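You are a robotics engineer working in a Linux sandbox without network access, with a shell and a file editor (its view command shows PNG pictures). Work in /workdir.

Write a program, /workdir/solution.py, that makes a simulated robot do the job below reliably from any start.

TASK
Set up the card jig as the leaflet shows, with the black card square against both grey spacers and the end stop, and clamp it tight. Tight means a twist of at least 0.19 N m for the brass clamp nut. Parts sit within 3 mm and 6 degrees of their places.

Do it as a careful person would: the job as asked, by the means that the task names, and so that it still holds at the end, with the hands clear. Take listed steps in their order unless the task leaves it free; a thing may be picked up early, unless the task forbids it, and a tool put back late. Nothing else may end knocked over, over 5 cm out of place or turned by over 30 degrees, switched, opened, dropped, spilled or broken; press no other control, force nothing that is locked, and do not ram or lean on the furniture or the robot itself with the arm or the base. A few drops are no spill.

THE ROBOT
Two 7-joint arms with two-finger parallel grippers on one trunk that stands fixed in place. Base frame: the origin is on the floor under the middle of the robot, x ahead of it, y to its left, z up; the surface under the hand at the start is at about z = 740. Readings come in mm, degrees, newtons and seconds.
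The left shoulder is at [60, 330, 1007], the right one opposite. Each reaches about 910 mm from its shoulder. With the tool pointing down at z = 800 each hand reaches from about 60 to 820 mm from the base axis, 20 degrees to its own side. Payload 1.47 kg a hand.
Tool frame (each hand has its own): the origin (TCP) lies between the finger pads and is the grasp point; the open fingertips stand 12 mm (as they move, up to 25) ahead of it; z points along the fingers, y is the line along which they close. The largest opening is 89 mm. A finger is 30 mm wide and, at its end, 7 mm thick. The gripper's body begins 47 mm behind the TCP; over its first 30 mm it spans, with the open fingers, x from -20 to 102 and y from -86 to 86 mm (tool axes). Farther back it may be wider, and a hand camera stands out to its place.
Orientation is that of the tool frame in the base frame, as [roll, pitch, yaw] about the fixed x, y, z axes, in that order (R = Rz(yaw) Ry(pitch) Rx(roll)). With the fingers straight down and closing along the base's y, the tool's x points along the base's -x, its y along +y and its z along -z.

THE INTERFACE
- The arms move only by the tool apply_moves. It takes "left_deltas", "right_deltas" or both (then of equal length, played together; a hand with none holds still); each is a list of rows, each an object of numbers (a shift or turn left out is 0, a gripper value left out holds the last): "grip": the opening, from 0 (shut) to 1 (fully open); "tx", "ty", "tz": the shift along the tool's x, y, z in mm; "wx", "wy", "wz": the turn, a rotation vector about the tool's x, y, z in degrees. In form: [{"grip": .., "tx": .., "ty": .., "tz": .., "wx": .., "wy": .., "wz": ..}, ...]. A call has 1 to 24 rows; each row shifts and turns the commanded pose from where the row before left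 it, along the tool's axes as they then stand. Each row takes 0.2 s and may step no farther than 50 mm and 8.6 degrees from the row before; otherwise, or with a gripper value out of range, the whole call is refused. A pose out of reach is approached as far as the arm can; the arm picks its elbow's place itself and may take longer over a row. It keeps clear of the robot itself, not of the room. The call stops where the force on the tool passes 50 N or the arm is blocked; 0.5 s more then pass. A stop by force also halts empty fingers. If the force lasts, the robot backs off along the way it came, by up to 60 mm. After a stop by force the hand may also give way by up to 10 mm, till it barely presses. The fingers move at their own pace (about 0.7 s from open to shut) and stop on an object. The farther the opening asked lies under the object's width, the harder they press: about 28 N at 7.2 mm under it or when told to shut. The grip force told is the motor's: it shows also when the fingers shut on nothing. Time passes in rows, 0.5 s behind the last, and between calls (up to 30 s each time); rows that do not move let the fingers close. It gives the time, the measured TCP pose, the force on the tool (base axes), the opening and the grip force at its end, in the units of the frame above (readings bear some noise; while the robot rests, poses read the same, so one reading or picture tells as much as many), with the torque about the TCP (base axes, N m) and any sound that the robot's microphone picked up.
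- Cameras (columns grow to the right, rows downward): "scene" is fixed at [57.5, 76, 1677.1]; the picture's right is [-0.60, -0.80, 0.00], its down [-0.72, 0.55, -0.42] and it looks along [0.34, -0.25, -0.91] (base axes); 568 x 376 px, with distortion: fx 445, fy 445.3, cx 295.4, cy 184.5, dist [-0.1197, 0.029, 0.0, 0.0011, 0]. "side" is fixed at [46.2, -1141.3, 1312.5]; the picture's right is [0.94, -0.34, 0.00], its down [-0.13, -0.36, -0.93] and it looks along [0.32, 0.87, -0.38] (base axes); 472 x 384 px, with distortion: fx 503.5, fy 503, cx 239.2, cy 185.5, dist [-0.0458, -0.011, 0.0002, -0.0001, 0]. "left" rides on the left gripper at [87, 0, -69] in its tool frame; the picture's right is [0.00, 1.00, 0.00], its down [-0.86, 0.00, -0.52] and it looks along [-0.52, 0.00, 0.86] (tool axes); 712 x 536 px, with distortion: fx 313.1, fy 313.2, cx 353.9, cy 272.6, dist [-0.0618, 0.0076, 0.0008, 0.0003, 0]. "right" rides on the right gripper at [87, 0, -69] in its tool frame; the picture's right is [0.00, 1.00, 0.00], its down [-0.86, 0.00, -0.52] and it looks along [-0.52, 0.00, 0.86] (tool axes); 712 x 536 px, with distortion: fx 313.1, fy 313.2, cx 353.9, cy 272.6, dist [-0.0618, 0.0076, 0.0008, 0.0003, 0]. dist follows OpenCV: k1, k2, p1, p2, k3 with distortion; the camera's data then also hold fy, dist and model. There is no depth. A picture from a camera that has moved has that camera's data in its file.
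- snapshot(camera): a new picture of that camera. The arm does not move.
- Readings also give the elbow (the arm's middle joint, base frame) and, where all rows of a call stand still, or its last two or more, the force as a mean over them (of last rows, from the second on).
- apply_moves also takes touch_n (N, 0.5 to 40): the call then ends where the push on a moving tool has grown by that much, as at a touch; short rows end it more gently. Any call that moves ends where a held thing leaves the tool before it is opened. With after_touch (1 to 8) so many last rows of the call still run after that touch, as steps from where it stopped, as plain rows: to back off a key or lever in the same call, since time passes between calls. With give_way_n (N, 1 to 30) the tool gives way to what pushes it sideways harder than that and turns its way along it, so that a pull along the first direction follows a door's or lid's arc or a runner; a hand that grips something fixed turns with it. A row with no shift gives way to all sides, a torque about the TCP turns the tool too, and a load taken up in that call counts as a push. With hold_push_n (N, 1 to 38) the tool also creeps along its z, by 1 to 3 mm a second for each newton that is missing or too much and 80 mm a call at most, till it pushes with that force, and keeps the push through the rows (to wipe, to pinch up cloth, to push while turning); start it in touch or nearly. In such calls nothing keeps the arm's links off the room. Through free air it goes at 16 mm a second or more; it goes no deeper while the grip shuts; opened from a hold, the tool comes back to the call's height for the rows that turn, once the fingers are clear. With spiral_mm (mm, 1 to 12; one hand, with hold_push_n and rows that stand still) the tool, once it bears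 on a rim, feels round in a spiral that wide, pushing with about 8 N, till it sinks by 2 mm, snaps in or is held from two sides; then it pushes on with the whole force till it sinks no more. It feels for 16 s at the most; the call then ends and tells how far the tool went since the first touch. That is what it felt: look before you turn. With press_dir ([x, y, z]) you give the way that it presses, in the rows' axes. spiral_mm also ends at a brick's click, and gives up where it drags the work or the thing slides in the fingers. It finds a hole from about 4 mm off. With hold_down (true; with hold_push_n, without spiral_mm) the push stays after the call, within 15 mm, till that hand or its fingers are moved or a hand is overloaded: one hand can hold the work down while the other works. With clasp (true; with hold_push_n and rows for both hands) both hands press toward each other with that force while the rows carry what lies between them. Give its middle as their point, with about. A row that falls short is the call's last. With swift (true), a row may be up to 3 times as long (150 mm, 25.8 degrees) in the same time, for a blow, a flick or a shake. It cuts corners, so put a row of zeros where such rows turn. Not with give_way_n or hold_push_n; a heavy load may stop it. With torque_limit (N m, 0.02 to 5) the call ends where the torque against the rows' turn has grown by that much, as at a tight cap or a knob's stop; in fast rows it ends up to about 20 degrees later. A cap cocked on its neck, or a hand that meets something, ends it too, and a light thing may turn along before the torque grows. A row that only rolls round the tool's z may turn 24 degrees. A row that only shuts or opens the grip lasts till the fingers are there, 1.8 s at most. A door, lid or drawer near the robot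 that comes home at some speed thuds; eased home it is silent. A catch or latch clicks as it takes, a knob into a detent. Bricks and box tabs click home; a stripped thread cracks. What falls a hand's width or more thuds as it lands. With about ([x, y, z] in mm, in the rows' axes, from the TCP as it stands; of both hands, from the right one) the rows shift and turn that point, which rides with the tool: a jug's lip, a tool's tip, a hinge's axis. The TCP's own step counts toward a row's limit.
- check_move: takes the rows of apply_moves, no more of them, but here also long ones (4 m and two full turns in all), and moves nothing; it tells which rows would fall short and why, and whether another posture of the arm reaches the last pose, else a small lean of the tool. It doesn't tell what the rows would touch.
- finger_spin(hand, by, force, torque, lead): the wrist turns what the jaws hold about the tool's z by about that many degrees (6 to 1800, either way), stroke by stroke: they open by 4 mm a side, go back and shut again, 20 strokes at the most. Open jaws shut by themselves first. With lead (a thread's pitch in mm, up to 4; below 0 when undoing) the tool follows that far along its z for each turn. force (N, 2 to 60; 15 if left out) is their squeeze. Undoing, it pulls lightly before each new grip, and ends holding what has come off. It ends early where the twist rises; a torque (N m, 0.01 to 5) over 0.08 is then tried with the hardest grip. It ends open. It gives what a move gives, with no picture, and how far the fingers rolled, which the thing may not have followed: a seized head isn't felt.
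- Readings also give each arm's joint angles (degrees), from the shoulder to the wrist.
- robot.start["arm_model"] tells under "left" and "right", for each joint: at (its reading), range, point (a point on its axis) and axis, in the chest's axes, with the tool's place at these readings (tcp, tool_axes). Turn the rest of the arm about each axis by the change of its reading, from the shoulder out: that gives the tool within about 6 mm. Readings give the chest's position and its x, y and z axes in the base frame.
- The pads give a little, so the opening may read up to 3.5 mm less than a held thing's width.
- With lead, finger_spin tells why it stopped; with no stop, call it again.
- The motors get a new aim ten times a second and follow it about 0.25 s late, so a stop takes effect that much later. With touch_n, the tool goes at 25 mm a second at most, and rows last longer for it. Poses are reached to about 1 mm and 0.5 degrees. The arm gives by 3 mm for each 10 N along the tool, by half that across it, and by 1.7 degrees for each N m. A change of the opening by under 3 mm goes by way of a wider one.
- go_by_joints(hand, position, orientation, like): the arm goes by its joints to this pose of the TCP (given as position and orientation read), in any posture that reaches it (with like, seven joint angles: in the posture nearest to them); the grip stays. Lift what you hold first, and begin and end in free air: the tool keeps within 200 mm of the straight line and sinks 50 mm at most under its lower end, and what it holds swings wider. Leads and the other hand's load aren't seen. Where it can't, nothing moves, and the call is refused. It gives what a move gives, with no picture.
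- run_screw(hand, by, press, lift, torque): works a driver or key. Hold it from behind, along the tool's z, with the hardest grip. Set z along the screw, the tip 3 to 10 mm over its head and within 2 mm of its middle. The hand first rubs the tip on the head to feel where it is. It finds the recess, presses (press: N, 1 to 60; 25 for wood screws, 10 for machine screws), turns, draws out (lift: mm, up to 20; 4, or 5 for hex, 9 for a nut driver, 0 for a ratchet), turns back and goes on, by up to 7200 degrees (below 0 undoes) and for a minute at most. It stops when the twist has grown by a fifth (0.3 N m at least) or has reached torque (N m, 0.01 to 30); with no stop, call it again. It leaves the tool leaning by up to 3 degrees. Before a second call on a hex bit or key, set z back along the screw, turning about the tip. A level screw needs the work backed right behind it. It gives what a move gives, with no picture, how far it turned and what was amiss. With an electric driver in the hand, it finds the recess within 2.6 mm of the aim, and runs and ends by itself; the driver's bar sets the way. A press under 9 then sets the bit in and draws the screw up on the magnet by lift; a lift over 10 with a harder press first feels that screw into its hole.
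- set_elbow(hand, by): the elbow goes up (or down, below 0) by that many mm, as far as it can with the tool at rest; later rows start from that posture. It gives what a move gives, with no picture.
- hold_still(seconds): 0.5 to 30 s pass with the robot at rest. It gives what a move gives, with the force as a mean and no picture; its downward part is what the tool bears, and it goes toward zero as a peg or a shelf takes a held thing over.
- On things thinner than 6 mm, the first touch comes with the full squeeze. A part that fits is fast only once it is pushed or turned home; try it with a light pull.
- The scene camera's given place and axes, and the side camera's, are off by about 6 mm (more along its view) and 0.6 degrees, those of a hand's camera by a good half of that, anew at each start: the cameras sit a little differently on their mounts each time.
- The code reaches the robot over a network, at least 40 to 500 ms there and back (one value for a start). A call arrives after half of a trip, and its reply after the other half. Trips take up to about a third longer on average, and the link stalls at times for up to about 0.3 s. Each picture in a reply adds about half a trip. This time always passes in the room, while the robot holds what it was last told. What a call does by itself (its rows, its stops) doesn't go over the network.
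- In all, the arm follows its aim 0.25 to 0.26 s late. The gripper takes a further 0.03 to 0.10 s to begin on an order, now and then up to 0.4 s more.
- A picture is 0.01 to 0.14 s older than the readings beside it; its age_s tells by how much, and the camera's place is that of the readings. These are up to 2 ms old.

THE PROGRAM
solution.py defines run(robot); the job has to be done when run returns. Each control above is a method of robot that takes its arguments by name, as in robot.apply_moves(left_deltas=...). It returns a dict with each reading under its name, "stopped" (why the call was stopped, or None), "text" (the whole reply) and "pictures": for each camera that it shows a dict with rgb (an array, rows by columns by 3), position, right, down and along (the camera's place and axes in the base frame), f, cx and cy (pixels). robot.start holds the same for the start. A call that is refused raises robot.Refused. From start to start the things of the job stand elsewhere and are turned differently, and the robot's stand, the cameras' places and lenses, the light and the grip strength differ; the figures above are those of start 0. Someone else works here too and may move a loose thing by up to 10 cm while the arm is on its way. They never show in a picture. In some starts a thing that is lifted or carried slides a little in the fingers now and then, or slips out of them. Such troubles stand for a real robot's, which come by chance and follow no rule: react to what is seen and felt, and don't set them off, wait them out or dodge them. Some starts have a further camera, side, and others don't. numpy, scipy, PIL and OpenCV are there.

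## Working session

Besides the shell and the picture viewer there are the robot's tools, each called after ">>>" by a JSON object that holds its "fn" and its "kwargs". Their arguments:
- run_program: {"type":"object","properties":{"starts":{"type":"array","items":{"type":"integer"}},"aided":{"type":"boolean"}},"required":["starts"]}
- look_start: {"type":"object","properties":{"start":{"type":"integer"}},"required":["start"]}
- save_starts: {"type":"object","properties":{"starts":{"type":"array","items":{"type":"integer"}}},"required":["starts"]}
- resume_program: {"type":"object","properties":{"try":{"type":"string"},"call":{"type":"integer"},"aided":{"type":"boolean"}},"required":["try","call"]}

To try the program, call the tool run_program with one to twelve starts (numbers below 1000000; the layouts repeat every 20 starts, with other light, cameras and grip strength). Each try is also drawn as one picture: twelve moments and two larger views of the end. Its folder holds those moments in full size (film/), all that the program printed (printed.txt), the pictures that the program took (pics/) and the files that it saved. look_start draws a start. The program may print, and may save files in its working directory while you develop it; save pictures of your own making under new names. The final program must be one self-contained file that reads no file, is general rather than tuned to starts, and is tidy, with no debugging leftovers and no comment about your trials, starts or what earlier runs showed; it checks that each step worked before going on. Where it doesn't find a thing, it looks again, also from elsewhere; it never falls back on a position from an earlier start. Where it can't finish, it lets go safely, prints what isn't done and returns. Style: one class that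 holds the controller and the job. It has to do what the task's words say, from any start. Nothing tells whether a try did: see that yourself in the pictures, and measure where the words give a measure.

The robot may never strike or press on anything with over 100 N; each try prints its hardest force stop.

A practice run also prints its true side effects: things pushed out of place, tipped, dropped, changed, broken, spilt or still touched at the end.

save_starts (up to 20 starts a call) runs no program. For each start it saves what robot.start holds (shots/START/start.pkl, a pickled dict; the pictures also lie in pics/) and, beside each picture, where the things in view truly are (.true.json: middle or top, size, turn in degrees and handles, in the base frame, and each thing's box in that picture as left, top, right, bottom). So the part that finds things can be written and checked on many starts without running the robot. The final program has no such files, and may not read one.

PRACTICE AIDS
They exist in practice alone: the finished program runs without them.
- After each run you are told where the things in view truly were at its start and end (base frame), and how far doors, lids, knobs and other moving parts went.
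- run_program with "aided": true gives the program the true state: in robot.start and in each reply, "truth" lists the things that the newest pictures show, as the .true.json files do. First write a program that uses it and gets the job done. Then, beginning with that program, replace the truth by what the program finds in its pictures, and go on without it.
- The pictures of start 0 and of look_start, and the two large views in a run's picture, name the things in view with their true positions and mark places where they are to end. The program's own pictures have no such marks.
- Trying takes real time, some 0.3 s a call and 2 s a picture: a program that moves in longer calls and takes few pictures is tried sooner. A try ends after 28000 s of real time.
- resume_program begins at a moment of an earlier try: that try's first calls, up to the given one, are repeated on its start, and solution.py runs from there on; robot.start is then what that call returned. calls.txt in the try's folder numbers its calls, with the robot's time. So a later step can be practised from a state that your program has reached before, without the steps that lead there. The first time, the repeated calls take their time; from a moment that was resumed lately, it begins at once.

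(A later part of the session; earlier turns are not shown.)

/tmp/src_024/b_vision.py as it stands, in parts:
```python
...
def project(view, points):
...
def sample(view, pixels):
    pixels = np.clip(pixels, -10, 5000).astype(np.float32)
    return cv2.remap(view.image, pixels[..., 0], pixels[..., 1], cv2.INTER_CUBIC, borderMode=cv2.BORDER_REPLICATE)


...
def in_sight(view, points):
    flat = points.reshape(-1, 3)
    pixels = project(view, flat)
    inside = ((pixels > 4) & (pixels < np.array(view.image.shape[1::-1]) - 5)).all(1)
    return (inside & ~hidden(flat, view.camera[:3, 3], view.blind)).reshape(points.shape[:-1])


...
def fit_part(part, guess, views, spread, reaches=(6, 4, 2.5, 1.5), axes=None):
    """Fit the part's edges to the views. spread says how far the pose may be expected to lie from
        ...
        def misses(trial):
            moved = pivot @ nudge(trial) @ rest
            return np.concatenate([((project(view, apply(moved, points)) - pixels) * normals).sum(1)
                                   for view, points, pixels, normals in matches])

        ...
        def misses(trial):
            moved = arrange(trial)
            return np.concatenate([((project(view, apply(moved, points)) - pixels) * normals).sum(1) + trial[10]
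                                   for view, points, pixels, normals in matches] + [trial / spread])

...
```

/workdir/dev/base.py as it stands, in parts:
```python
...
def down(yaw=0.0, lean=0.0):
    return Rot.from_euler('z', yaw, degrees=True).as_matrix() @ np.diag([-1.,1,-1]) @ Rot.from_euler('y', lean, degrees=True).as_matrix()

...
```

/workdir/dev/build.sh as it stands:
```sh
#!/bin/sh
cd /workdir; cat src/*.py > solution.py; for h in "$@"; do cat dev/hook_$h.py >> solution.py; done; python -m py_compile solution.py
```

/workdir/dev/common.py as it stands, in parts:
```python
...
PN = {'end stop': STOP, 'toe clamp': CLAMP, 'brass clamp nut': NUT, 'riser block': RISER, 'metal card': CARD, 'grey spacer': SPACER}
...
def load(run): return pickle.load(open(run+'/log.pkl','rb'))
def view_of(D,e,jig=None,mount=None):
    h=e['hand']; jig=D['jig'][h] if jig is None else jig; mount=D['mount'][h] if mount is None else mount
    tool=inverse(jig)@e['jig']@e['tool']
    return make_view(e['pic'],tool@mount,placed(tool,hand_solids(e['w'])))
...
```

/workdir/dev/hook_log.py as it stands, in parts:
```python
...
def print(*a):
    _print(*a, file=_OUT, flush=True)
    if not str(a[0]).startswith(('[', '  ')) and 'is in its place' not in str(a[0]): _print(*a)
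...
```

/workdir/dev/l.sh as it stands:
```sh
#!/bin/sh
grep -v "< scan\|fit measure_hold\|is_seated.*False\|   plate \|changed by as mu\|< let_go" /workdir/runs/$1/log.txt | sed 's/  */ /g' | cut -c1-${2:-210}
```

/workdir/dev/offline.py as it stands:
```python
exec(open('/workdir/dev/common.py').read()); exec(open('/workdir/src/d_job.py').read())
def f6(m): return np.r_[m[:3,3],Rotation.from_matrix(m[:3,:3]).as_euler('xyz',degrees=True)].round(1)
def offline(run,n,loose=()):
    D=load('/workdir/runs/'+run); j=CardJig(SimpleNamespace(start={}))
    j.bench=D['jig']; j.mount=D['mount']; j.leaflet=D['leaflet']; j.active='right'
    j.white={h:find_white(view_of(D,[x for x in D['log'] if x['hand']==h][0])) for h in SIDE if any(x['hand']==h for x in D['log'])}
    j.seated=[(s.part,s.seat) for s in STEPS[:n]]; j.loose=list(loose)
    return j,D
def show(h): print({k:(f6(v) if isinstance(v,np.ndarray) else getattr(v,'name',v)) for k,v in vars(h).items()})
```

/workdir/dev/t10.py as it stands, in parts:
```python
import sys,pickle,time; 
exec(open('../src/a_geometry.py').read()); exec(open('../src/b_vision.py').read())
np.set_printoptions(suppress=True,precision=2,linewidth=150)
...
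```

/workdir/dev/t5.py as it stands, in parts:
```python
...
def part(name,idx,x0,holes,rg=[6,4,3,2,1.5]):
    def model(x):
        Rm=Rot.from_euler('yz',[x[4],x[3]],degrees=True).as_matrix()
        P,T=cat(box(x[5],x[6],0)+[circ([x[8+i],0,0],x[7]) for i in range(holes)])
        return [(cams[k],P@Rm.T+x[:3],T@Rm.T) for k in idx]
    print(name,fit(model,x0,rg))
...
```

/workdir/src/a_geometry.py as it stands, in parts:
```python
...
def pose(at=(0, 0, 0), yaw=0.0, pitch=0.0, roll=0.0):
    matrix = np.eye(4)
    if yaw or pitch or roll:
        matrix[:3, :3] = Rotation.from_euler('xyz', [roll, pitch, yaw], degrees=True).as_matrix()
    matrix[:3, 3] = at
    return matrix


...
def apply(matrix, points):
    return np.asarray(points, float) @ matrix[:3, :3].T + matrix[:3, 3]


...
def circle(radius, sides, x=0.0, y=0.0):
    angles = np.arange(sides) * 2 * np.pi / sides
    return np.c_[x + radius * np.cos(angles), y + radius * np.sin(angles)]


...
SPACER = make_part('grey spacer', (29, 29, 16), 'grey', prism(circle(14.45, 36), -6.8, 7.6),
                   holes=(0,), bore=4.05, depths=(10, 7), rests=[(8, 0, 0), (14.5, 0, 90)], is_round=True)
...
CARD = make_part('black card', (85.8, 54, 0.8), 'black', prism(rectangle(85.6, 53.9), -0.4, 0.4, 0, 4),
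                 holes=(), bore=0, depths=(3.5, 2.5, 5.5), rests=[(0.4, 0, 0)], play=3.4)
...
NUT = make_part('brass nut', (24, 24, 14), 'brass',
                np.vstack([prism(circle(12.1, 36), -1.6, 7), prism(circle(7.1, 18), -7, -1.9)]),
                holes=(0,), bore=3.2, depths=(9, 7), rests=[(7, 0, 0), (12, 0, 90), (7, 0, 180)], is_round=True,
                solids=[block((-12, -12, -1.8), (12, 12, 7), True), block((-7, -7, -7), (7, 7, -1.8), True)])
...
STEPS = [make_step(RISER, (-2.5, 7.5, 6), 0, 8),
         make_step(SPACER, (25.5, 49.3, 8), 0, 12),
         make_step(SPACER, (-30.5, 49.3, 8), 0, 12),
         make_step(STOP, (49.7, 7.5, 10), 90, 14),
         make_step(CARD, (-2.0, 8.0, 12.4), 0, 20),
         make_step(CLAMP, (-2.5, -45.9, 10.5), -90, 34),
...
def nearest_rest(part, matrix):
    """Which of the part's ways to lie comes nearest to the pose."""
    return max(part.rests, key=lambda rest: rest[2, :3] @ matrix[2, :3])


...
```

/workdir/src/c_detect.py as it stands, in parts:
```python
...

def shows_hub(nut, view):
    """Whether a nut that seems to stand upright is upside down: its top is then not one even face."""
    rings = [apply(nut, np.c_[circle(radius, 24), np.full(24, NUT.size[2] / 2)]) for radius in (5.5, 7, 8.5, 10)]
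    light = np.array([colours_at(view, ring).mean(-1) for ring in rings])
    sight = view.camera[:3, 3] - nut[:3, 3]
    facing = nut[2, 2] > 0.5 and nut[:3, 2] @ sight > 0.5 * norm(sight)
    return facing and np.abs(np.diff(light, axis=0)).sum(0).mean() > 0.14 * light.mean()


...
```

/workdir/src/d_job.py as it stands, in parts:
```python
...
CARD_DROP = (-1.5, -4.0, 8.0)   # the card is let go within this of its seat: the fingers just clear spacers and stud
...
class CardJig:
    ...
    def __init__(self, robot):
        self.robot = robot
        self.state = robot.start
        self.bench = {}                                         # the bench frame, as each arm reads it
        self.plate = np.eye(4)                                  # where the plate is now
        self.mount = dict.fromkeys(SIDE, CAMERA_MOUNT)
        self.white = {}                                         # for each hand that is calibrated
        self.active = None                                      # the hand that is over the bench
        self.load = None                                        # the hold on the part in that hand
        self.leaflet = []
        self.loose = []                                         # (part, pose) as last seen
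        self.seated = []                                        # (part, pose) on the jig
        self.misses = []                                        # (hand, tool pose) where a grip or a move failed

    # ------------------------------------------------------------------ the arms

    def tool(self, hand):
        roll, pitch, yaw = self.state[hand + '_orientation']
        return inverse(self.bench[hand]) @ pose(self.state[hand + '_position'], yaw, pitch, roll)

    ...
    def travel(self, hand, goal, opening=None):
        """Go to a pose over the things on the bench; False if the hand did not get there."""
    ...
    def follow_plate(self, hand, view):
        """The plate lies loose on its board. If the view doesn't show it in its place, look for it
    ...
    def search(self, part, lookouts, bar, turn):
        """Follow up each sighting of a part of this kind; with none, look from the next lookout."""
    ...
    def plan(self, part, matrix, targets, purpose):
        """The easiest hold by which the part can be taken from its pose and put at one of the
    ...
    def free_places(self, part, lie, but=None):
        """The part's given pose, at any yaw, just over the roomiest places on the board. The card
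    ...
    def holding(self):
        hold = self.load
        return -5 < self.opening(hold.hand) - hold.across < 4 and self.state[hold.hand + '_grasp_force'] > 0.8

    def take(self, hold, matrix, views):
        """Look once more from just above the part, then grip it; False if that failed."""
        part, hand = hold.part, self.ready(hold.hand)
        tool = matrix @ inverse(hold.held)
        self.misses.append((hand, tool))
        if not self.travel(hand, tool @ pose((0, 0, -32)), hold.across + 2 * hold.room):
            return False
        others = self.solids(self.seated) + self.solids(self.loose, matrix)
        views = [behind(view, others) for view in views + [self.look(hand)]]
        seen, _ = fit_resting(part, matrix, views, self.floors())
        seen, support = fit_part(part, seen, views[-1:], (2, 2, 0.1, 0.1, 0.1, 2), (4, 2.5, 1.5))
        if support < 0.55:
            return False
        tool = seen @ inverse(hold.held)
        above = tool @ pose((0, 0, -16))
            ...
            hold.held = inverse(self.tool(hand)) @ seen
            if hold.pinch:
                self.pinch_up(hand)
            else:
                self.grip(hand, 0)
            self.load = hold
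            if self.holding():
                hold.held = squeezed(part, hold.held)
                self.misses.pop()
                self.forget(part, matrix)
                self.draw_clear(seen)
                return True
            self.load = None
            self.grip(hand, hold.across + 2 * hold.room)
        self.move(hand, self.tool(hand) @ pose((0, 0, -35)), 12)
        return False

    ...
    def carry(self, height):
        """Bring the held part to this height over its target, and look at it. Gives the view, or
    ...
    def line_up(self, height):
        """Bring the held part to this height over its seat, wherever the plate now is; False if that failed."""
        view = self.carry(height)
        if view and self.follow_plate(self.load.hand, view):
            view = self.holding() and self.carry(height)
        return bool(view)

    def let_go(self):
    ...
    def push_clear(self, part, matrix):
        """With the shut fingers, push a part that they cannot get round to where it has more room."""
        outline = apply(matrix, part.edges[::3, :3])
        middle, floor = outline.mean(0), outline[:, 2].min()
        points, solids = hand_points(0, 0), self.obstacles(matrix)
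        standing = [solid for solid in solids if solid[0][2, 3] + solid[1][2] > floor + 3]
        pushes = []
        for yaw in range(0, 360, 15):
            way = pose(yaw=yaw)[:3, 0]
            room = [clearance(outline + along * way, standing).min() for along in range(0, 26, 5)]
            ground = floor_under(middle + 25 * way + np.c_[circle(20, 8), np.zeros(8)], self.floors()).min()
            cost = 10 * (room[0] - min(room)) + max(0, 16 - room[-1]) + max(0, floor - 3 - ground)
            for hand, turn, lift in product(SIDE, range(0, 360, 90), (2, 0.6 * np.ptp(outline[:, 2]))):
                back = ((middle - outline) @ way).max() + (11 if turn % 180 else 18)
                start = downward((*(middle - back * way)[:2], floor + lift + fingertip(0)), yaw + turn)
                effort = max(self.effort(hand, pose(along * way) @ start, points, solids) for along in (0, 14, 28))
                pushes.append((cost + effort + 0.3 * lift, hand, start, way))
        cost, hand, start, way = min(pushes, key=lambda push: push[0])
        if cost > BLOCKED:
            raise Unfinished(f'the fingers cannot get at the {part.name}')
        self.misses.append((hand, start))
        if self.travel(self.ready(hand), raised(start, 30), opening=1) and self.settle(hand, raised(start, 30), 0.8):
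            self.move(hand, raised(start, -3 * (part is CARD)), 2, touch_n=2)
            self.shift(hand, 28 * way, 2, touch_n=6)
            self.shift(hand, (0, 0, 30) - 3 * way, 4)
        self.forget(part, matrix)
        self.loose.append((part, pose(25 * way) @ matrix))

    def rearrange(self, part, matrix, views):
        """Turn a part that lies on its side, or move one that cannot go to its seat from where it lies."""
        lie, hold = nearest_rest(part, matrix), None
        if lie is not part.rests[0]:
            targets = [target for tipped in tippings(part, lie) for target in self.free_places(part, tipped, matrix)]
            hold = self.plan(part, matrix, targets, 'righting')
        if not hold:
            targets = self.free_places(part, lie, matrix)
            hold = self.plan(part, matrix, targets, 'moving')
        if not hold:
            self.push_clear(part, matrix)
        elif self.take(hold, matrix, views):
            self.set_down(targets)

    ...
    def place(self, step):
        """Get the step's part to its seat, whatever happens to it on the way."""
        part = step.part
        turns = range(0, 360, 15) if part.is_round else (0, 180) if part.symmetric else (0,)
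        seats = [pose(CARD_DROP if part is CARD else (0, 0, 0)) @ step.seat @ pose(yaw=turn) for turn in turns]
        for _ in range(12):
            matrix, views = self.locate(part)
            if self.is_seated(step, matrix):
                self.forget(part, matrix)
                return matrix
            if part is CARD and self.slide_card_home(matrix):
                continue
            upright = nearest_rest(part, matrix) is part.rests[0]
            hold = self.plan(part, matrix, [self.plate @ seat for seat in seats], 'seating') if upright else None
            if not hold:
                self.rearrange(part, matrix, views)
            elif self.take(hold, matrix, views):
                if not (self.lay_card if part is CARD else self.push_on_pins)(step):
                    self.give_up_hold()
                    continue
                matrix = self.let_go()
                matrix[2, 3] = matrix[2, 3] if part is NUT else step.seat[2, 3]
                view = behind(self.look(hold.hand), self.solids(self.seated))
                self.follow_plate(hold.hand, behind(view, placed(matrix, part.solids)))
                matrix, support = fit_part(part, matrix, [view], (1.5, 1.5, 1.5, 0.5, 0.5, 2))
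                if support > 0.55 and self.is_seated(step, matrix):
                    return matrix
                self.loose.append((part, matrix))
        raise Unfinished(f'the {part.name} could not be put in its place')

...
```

```bash
cd /workdir && cat dev/common.py | head -60; cat dev/mkbench.py; cat dev/b2.sh; ls dev/bench | wc -l; ls dev/bench | grep -c -i nut; ls dev/bench | head -5
```

```text
import sys,pickle,time,json,glob
for f in ('a_geometry','b_vision','c_detect'): exec(open(f'/workdir/src/{f}.py').read())
np.set_printoptions(suppress=True,precision=2,linewidth=170)
PN = {'end stop': STOP, 'toe clamp': CLAMP, 'brass clamp nut': NUT, 'riser block': RISER, 'metal card': CARD, 'grey spacer': SPACER}
SURVEY=sorted(glob.glob('/workdir/runs/00[67]_start*'))
def load(run): return pickle.load(open(run+'/log.pkl','rb'))
def view_of(D,e,jig=None,mount=None):
    h=e['hand']; jig=D['jig'][h] if jig is None else jig; mount=D['mount'][h] if mount is None else mount
    tool=inverse(jig)@e['jig']@e['tool']
    return make_view(e['pic'],tool@mount,placed(tool,hand_solids(e['w'])))
def montage(ims,out,cols,sc=1.0,labels=None):
    o=[]
    for i,im in enumerate(ims):
        im=cv2.resize(np.ascontiguousarray(np.clip(im,0,255).astype(np.uint8)[::-1,::-1,::-1]),None,fx=sc,fy=sc,interpolation=cv2.INTER_CUBIC if sc>1 else cv2.INTER_AREA)
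        if labels: cv2.putText(im,str(labels[i]),(5,15),0,0.5,(0,0,255),1)
        o.append(im)
    while len(o)%cols: o.append(o[0]*0)
    cv2.imwrite(out,np.vstack([np.hstack(o[i:i+cols]) for i in range(0,len(o),cols)]))
def true_pose(part, t):
    if part is CLAMP: return pose(t['centre'], t['yaw'], -t['tilt'] if t['tilt'] < 45 else 0, 90 if t['tilt'] > 45 else 0)
    return pose(t['centre'], t['yaw'] + (90 if part in (RISER, CARD) else 0))
def crop(v,m,p,half=None,n=260,dots=True):
    half=half or p.size[0]*0.5+16
    c=project(v,m[:3,3]); d=norm(v.camera[:3,3]-m[:3,3]); r=half*313/d
    gx,gy=np.meshgrid(np.linspace(-r,r,n),np.linspace(-r,r,n))
    im=np.clip(sample(v,np.dstack([gx+c[0],gy+c[1]])),0,255).astype(np.uint8).copy()
    E=showing(p,m,v)
    if dots and len(E):
        for q,w in zip(project(v,apply(m,E[:,:3])),evidence(p,m,v)[0]):
            u=(q-c+r)/(2*r)*(n-1); cv2.circle(im,(int(u[0]+.5),int(u[1]+.5)),1,(0,255,0) if w>.5 else (255,0,0),-1)
    return im
exec(open('/workdir/dev/common.py').read())
import os; os.makedirs('/workdir/dev/bench',exist_ok=True)
rng=np.random.default_rng(0); n=0; cnt={}
for run in sorted(glob.glob('/workdir/runs/'+sys.argv[1])):
    try: D=load(run)
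    except Exception as ex: print(run,ex); continue
    whites={}; seen={}
    for i,e in enumerate(D['log']):
        h=e['hand']
        if h not in whites: whites[h]=find_white(view_of(D,e))
        if e['by'][0]!='look_at' or e['by'][1] not in('inspect','locate') or not e['truth'] or e['load']: continue
        v=view_of(D,e); plate=e['plate']
        for name,part in PN.items():
            if part not in [s.part for s in STEPS[e['nseated']:]]: continue
            ts=[(apply(inverse(D['jig'][h]),t['centre']),t['tilt']) for t in e['truth'] if t['name']==name]
            seats=[(plate@s.seat)[:3,3] for s in STEPS[:e['nseated']] if s.part is part]
            ts=[t for t in ts if not any(norm(t[0]-s)<6 for s in seats) and not (part is CARD and t[0][1]>250)]
            vis=[t for t in ts if norm(t[0][:2]-aim_of(v))<0.9*v.camera[2,3]-35 and in_sight(v,t[0]+np.c_[circle(part.size[0]/2,8),np.zeros(8)]).all()]
            if not vis: continue
            odd=any(t[1]>(21 if part is CLAMP else 5) or (t[0][2]>part.size[2]/2-6 and part is not CARD) for t in vis)
            key=(name,tuple(np.round(vis[0][0]/6)),vis[0][1]//10); seen[key]=seen.get(key,0)+1
            if (odd and seen[key]<=4) or (not odd and seen[key]<=3 and rng.random()<0.12):
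                pickle.dump(dict(run=run.split('/')[-1],i=i,name=name,odd=odd,vis=vis,all=ts,pic=e['pic'],camera=v.camera,blind=v.blind,white=whites[h],plate=plate,nseated=e['nseated'],leaflet=D['leaflet']),
                    open(f"/workdir/dev/bench/{run.split('/')[-1]}_{i:03}_{name.split()[-1]}.pkl",'wb')); cnt[name,odd]=cnt.get((name,odd),0)+1
    del D
print(cnt)
#!/bin/sh
cd /workdir; export OMP_NUM_THREADS=1 OPENBLAS_NUM_THREADS=1
python dev/bench.py 0 "${1:-*}" > dev/o0 2>&1 & python dev/bench.py 1 "${1:-*}" > dev/o1 2>&1; wait
cat dev/o0 dev/o1 | sed 's/array//g;s/  */ /g;s/np.float64//g' | sort | cut -c1-${2:-420}
255
73
013_start49_011_card.pkl
013_start49_015_spacer.pkl
013_start49_030_card.pkl
013_start49_037_clamp.pkl
013_start50_011_card.pkl
```

```bash
cd /workdir && cat > dev/t50.py <<'E'
exec(open('/workdir/dev/offline.py').read())
def stat(nut,view):
    spots = np.array([apply(nut, np.c_[circle(radius, 24), np.full(24, NUT.size[2] / 2)]) for radius in (5.5, 7, 8.5, 10)])
    light = sample(view, project(view, spots)).mean(-1); ok=in_sight(view,spots).all(0)
    a=np.abs(np.diff(light, axis=0)).sum(0)
    return a.mean()/light.mean(), (a[ok].mean()/light[:,ok].mean() if ok.any() else -1), np.median(a)/light.mean()
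rows=[]
runs=sorted(glob.glob('/workdir/runs/02[034]_*'))[int(sys.argv[1])::2]
for r in runs:
    D=load(r); n=0
    for i,e in enumerate(D['log']):
        t=[t for t in e['truth'] or [] if t['name']=='brass clamp nut']
        if not t or e['nseated']!=6 or 60<t[0]['tilt']<120: continue
        t=t[0]; v=view_of(D,e); c=apply(inverse(D['jig'][e['hand']]),t['centre'])
        if norm(v.camera[:3,3]-c)>330: continue
        tl=min(t['tilt'],180-t['tilt']); 
        gs=[pose(c+(0,0,dz))@pose(yaw=y)@pose(roll=tl) for y in (range(0,360,45) if tl>4 else (0,)) for dz in ((0,-3) if t['tilt']>90 else (0,))]
        m,s=max((fit_part(NUT,g,[v],(4,4,3,6,6,6)) for g in gs),key=lambda f:f[1])
        if s<0.5: continue
        si=v.camera[:3,3]-m[:3,3]
        print(r[-12:],i,e['by'][0],t['tilt'],*np.round([s,m[:3,2]@si/norm(si),norm(si),*stat(m,v)],2),flush=True)
E
export OMP_NUM_THREADS=1; (timeout 560 python dev/t50.py 0 > dev/o0 & timeout 560 python dev/t50.py 1 > dev/o1; wait); cat dev/o0 dev/o1 > /tmp/hub.txt; echo upside; awk '$4>90' /tmp/hub.txt | sort -k8 -n | head -60; echo upright; awk '$4<90' /tmp/hub.txt | wc -l; awk '$4<90' /tmp/hub.txt | sort -k9 -n -r | head -25
```

```text
upside
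024_start138 88 look_at 180 0.8 0.99 165.93 0.19 0.19 0.16
023_start108 72 look_at 180 0.78 0.99 187.04 0.21 0.21 0.16
024_start138 78 look_at 180 0.9 1.0 224.56 0.21 0.21 0.18
024_start138 85 look_at 180 0.77 0.99 227.93 0.21 0.21 0.22
023_start108 76 look_at 180 0.78 0.99 187.46 0.22 0.22 0.17
023_start108 78 look_at 180 0.79 0.99 187.11 0.22 0.22 0.15
024_start123 70 look_at 180 0.79 0.98 193.54 0.22 0.22 0.17
024_start138 77 look_at 180 0.79 0.99 170.79 0.22 0.22 0.2
023_start108 63 look_at 180 0.76 0.99 186.76 0.23 0.23 0.15
023_start108 70 look_at 180 0.72 0.99 190.39 0.23 0.23 0.25
023_start108 74 look_at 180 0.78 0.99 188.71 0.23 0.23 0.18
024_start123 74 look_at 180 0.78 0.99 189.24 0.23 0.23 0.2
/020_start80 66 look_at 180 0.74 0.99 190.97 0.24 0.24 0.23
/020_start80 69 look_at 180 0.76 0.99 192.86 0.24 0.24 0.22
/020_start84 82 look_at 180 0.74 0.99 192.45 0.24 0.24 0.17
024_start123 68 look_at 180 0.74 0.97 284.36 0.24 0.24 0.24
024_start138 81 look_at 180 0.83 0.99 163.42 0.24 0.24 0.17
/020_start80 63 look_at 180 0.78 0.99 190.61 0.25 0.25 0.2
/020_start80 72 look_at 180 0.76 0.99 191.38 0.25 0.25 0.24
/020_start80 75 look_at 180 0.78 0.99 189.81 0.25 0.25 0.21
023_start109 64 look_at 180 1.0 1.0 182.86 0.25 0.25 0.18
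024_start133 89 look_at 180 0.76 0.99 194.09 0.25 0.25 0.17
024_start138 65 look_at 180 0.84 0.99 190.54 0.25 0.25 0.19
024_start138 66 look_at 180 0.88 0.99 227.87 0.25 0.25 0.22
/020_start84 52 look_at 180 0.79 0.99 190.86 0.26 0.26 0.21
/020_start84 58 look_at 180 0.78 0.99 190.66 0.26 0.26 0.2
023_start108 62 look_at 180 0.69 0.99 188.61 0.26 0.26 0.22
024_start138 84 look_at 180 0.83 0.99 164.95 0.26 0.26 0.19
/020_start84 55 look_at 180 0.76 0.99 193.53 0.27 0.27 0.22
/020_start84 64 look_at 180 0.78 0.99 193.52 0.27 0.27 0.18
/020_start84 67 look_at 180 0.78 0.99 193.6 0.27 0.27 0.16
024_start133 88 look_at 180 0.77 0.99 193.92 0.27 0.27 0.26
024_start138 94 look_at 180 0.76 0.98 166.08 0.27 0.27 0.24
/020_start84 50 look_at 180 0.74 0.98 295.19 0.28 0.28 0.28
/020_start84 79 look_at 180 0.79 0.99 194.06 0.28 0.28 0.17
023_start108 71 look_at 180 0.71 0.86 199.43 0.28 0.28 0.2
023_start108 73 look_at 180 0.74 0.84 199.66 0.28 0.28 0.2
023_start108 77 look_at 180 0.66 0.87 197.99 0.28 0.28 0.19
024_start133 85 look_at 180 0.79 0.99 191.03 0.28 0.28 0.2
024_start138 82 look_at 180 0.77 0.99 228.74 0.28 0.28 0.31
/020_start80 61 look_at 180 0.82 0.96 298.94 0.29 0.29 0.24
/020_start80 62 look_at 180 0.71 0.98 198.45 0.29 0.29 0.31
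/020_start80 74 look_at 180 0.74 0.99 194.96 0.29 0.29 0.29
/020_start84 61 look_at 180 0.78 0.99 191.85 0.29 0.29 0.22
/020_start84 73 look_at 180 0.76 0.99 193.28 0.29 0.29 0.17
023_start108 69 look_at 180 0.72 0.85 198.35 0.29 0.29 0.14
023_start108 75 look_at 180 0.73 0.85 198.98 0.29 0.29 0.2
024_start138 60 look_at 141 0.63 0.88 180.51 0.29 0.29 0.27
024_start138 89 look_at 180 0.65 0.97 227.43 0.29 0.29 0.33
/020_start80 65 look_at 180 0.7 0.98 202.76 0.31 0.31 0.33
/020_start80 68 look_at 180 0.66 0.98 205.32 0.31 0.31 0.32
/020_start80 71 look_at 180 0.64 0.85 202.67 0.31 0.31 0.23
/020_start84 70 look_at 180 0.71 0.99 193.44 0.31 0.31 0.24
/020_start84 76 look_at 180 0.79 0.97 195.35 0.31 0.31 0.14
024_start138 67 look_at 180 0.66 0.98 232.55 0.31 0.31 0.31
024_start123 67 look_at 180 0.75 0.95 195.08 0.32 0.32 0.3
024_start138 59 look_at 141 0.59 0.96 183.37 0.32 0.32 0.19
024_start138 61 take 141 0.54 0.96 157.18 0.32 0.32 0.2
024_start138 83 look_at 180 0.79 0.99 170.06 0.32 0.32 0.36
024_start138 95 look_at 180 0.87 0.99 227.86 0.32 0.32 0.3
upright
287
023_start116 85 carry 0 1.0 0.75 127.17 0.19 0.19 0.15
023_start107 66 carry 1 1.0 0.75 124.94 0.18 0.18 0.13
024_start121 73 carry 0 0.98 0.73 128.6 0.17 0.17 0.16
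023_start112 95 carry 10 1.0 0.82 131.8 0.17 0.17 0.16
023_start108 84 carry 1 1.0 0.72 122.78 0.17 0.17 0.14
/020_start99 51 carry 1 1.0 0.73 125.75 0.17 0.17 0.14
/020_start81 48 carry 0 1.0 0.74 130.54 0.17 0.17 0.14
024_start139 73 carry 1 1.0 0.71 135.04 0.16 0.16 0.12
024_start132 69 carry 0 1.0 0.72 129.32 0.16 0.16 0.14
024_start128 71 carry 12 0.98 0.84 135.11 0.16 0.16 0.13
/020_start90 50 carry 1 0.97 0.72 134.16 0.16 0.16 0.13
/020_start82 60 carry 0 1.0 0.74 129.18 0.16 0.16 0.13
/020_start83 50 carry 0 1.0 0.73 123.41 0.15 0.15 0.11
024_start130 107 carry 0 0.97 0.74 124.77 0.14 0.14 0.15
/020_start98 46 carry 0 1.0 0.72 122.86 0.14 0.14 0.11
024_start133 99 carry 1 1.0 0.73 132.55 0.13 0.13 0.11
024_start130 103 carry 10 0.94 0.82 129.6 0.13 0.13 0.14
023_start112 89 carry 11 1.0 0.85 135.47 0.13 0.13 0.09
024_start125 83 carry 1 1.0 0.73 126.96 0.12 0.12 0.11
024_start123 86 carry 1 1.0 0.74 130.59 0.12 0.12 0.08
023_start117 76 carry 1 0.94 0.71 130.19 0.12 0.12 0.13
023_start115 95 carry 0 1.0 0.72 127.73 0.12 0.12 0.11
024_start133 95 carry 14 1.0 0.84 142.14 0.11 0.11 0.09
023_start114 101 carry 0 1.0 0.71 125.1 0.11 0.11 0.08
023_start113 85 carry 10 1.0 0.88 140.05 0.11 0.11 0.07
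```

```bash
cd /workdir && awk '$4<90 && $3!="carry"' /tmp/hub.txt | sort -k8 -n -r | head -8; echo; awk '$4<90 && $4>15 && $3!="carry"' /tmp/hub.txt | head; echo; awk '$4>90 && $3=="carry"' /tmp/hub.txt
```

```text
024_start132 70 place 0 0.91 0.82 156.35 0.08 0.08 0.07
023_start112 102 look_at 0 0.97 0.94 165.81 0.08 0.08 0.07
023_start108 85 place 0 0.93 0.82 149.18 0.08 0.08 0.07
024_start139 74 place 0 0.94 0.79 160.76 0.07 0.07 0.06
024_start133 100 place 0 0.95 0.83 159.37 0.07 0.07 0.07
024_start130 108 place 0 0.9 0.83 152.78 0.07 0.07 0.05
024_start125 84 place 0 0.94 0.82 148.46 0.07 0.07 0.07
023_start116 86 place 0 0.96 0.84 154.48 0.07 0.07 0.06

023_start112 75 look_at 49 0.88 0.41 201.06 0.06 0.06 0.05
023_start112 76 look_at 49 0.91 0.62 190.68 0.06 0.06 0.06
023_start112 77 look_at 49 0.89 0.58 257.42 0.07 0.07 0.06
023_start112 78 look_at 49 0.83 0.45 259.4 0.07 0.07 0.07
023_start112 79 look_at 49 0.99 0.79 264.64 0.06 0.06 0.04
023_start112 80 look_at 49 0.9 0.41 198.53 0.06 0.06 0.06
023_start112 81 look_at 49 0.91 0.61 187.95 0.05 0.05 0.04

024_start123 72 carry 180 0.73 0.73 128.83 1.01 1.01 1.02
023_start108 61 carry 179 0.73 0.74 130.2 0.99 0.99 0.88
024_start133 87 carry 180 0.76 0.73 134.37 1.01 1.01 0.89
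```

```bash
cd /workdir && python - <<'E'
def sub(f,a,b,n=1):
    s=open(f).read(); assert s.count(a)==n,(f,a,s.count(a)); open(f,'w').write(s.replace(a,b))
A='src/a_geometry.py'; C='src/c_detect.py'; D='src/d_job.py'
sub(C,'''def shows_hub(nut, view):
    """Whether a nut that seems to stand upright is upside down: its top is then not one even face."""''',
'''def shows_hub(nut, view, uneven=0.14):
    """Whether a nut that seems to stand upright is upside down: its top is then not one even face."""''')
sub(C,"> 0.14 * light.mean()","> uneven * light.mean()")
sub(D,'''        view = self.carry(height)
        if view and self.follow_plate(self.load.hand, view):
            view = self.holding() and self.carry(height)
        return bool(view)
''','''        hold = self.load
        view = self.carry(height)
        if view and self.follow_plate(hold.hand, view):
            view = self.holding() and self.carry(height)
        return bool(view) and not (hold.part is NUT and shows_hub(self.tool(hold.hand) @ hold.held, view, 0.45))
''')
sub(D,'''"""Bring the held part to this height over its seat, wherever the plate now is; False if that failed."""''',
'''"""Bring the held part to this height over its seat, wherever the plate now is; False if that
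        failed, or if the nut turns out to be upside down."""''')
sub(D,'''# (hand, tool pose) where a grip or a move failed
''','''# (hand, tool pose) where a grip or a move failed
        self.fumbles = 0                                        # grips that have failed in a row
''')
sub(D,'''        self.misses.append((hand, tool))
        if not self.travel(hand, tool @ pose((0, 0, -32))''','''        self.misses.append((hand, tool))
        self.fumbles += 1
        if not self.travel(hand, tool @ pose((0, 0, -32))''')
sub(D,'''                self.misses.pop()
''','''                self.misses.pop()
                self.fumbles = 0
''')
sub(D,'''        self.misses.append((hand, start))
''','''        self.misses.append((hand, start))
        self.fumbles = 0
''')
sub(D,'''            if not hold:
                self.rearrange(part, matrix, views)
''','''            if self.fumbles > 3:
                self.push_clear(part, matrix)
            elif not hold:
                self.rearrange(part, matrix, views)
''')
sub(D,"        for _ in range(12):\n            matrix, views","        for _ in range(14):\n            matrix, views")
E
cat > dev/t51.py <<'E'
# plan every part of every layout offline (truth poses), old vs new hand model
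exec(open('/workdir/dev/offline.py').read())
import os,re
seen=set()
for r in sorted(glob.glob('/workdir/runs/0[12]*_start*'),reverse=True):
    n=int(r.split('start')[1])%20
    if n in seen or n%2!=int(sys.argv[1]) or not os.path.exists(r+'/log.txt') or not os.path.exists(r+'/log.pkl'): continue
    txt=open(r+'/log.txt').read()
    if 'square and clamped' not in txt: continue
    seen.add(n); j,D=offline(r.split('/')[-1],0)
    first={}
    for line in txt.splitlines():
        m=re.search(r'< inspect (.*?) \[.*\] -> \(\[(.*?)\]',line)
        if m:
            v=np.array(m.group(2).split(),float); part=[p for p in PN.values() if p.name==m.group(1)][0]
            M=pose(v[:3],v[5],v[4],v[3]); L=first.setdefault(part,[])
            if not L or (part is SPACER and len(L)<2 and norm(L[0][:3,3]-M[:3,3])>40): L.append(M)
    loose=[(s.part,first[s.part][i==2 and len(first[s.part])>1]) for i,s in enumerate(STEPS)]
    out=[]
    for i,s in enumerate(STEPS):
        j.seated=[(t.part,t.seat) for t in STEPS[:i]]; j.loose=loose[i:]; part,M=loose[i]
        turns = range(0, 360, 15) if part.is_round else (0, 180) if part.symmetric else (0,)
        seats = [pose(CARD_DROP if part is CARD else (0, 0, 0)) @ s.seat @ pose(yaw=turn) for turn in turns]
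        h=j.plan(part,M,seats,'seating') if nearest_rest(part,M) is part.rests[0] else 'side'
        out.append(h if h in (None,'side') else round(h.cost,1))
    print(n,r[-12:],*out,flush=True)
E
export OMP_NUM_THREADS=1; (timeout 560 python dev/t51.py 0 > dev/o0 2>&1 & timeout 560 python dev/t51.py 1 > dev/o1 2>&1; wait); cat dev/o0 dev/o1 | sort -n
```

```text
1 024_start121 0.9 2.8 2.8 11.0 0.0 4.1 0.0
2 /020_start82 4.2 1.8 1.8 9.1 0.0 17.1 1.0
3 024_start123 0.0 2.4 3.0 12.3 0.0 11.5 0.0
4 /012_start44 4.6 1.8 2.8 5.3 1.0 13.5 1.0
5 024_start125 0.5 2.8 2.8 13.1 0.0 4.6 1.0
6 023_start106 10.6 2.8 2.8 12.9 0.3 23.8 3.5
7 023_start107 0.0 1.8 2.8 5.3 0.0 5.4 7.0
8 024_start128 0.0 1.8 2.8 5.0 0.0 14.1 1.0
9 /013_start49 3.7 4.6 1.8 10.8 0.0 5.7 1.0
10 024_start130 0.0 3.0 2.9 9.9 0.0 side 0.0
11 023_start111 0.0 6.3 3.0 11.1 0.0 23.5 0.0
12 024_start132 1.4 3.3 2.8 10.3 0.0 side 3.0
13 024_start133 0.0 1.8 2.8 11.0 0.0 9.6 0.0
14 023_start114 0.3 1.8 2.8 11.6 0.0 16.0 1.1
15 023_start115 0.0 2.8 1.8 9.9 0.0 8.0 0.0
16 023_start116 0.0 1.8 2.8 9.8 0.0 15.1 1.0
17 023_start117 1.3 1.8 2.8 14.8 1.0 0.1 None
18 /020_start98 0.0 1.8 2.8 10.6 0.0 19.5 0.1
19 024_start139 0.0 2.8 2.8 10.8 0.0 1.3 0.0
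```

```bash
cd /workdir && dev/l.sh 023_start117 250 | awk '/toe clamp is in/{f=1} f' | head -14; cat > dev/t52.py <<'E'
exec(open('/workdir/dev/offline.py').read())
import re
j,D=offline('023_start117',6)
txt=open('/workdir/runs/023_start117/log.txt').read()
m=re.search(r'< inspect brass nut \[.*\] -> \(\[(.*?)\]',txt); v=np.array(m.group(1).split(),float); M=pose(v[:3],v[5],v[4],v[3]); j.loose=[(NUT,M)]
h=j.plan(NUT,M,j.free_places(NUT,nearest_rest(NUT,M),M),'moving'); print(v); show(h) if h else print(None)
E
python dev/t52.py; sh dev/build.sh log
```

```text
The toe clamp is in its place.
[1014 c364] < inspect brass nut [ 34.1 -144.2 -4.7 0. -0. 0.1] -> ([ 34.2 -144.1 -5.1 -0. 0. 0.1], (view, view))
[1014 c364] < plan [ 34.2 -144.1 -5.1 -0. 0. 0.1] seating -> None
[1014 c364] > rearrange brass nut [ 34.2 -144.1 -5.1 -0. 0. 0.1]
[1014 c364] < plan [ 34.2 -144.1 -5.1 -0. 0. 0.1] moving -> {part=brass nut hand=right room=7 held=[-11.9 0. 21.2 180. 8. 180. ] across=24.00 cost=22.18 pinch=False target=[-50. 140. -2. 0. 0. 0.]}
[1036 c366] fit take brass nut [ 34.4 -144.2 -4.9 -0. -0. 0.2] 0.99 moved [ 0.1 -0.1 0. -0. -0. -0. ] pic 71
[1041 c369] < take -> True held [ -12.5 0. 22.2 -180. 8.1 -179.9] w 23.20
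[1049 c373] < measure_hold -> True [ -12.2 -0.2 22.1 -180. 8.1 -179.9] pic 72
[1055 c376] < rearrange -> None
[1065 c382] < inspect brass nut [-50. 140.3 -5. 0.1 -0.1 -0.2] -> ([-50.1 140.3 -5. 0. 0. 139.9], (view, view))
[1065 c382] < plan [-50.1 140.3 -5. 0. 0. 139.9] seating -> {part=brass nut hand=left room=7 held=[ 0. 0. 22.9 180. 0. 45. ] across=24.00 cost=1.01 pinch=False target=[ -2.5 -42.5 28. 0. 0. -165. ]}
[1081 c386] fit take brass nut [-50. 140.2 -5. -0. 0. 139.3] 0.99 moved [-0.1 0. 0. -0. 0. -0. ] pic 75
[1089 c392] < take -> True held [ 0.3 0. 22.8 179.9 -0.1 44.7] w 22.90
[1093 c395] < measure_hold -> True [ 0.5 -0.1 22.2 179.8 -0.2 44.7] pic 76
[  34.2 -144.1   -5.1   -0.     0.     0.1]
{'part': 'brass nut', 'hand': 'right', 'room': 7, 'held': array([-11.9,   0. ,  21.2, 180. ,   8. , 180. ]), 'across': np.float64(24.0), 'cost': np.float64(22.171520886208135), 'pinch': False, 'target': array([-50., 140.,  -2.,   0.,   0.,   0.])}
```

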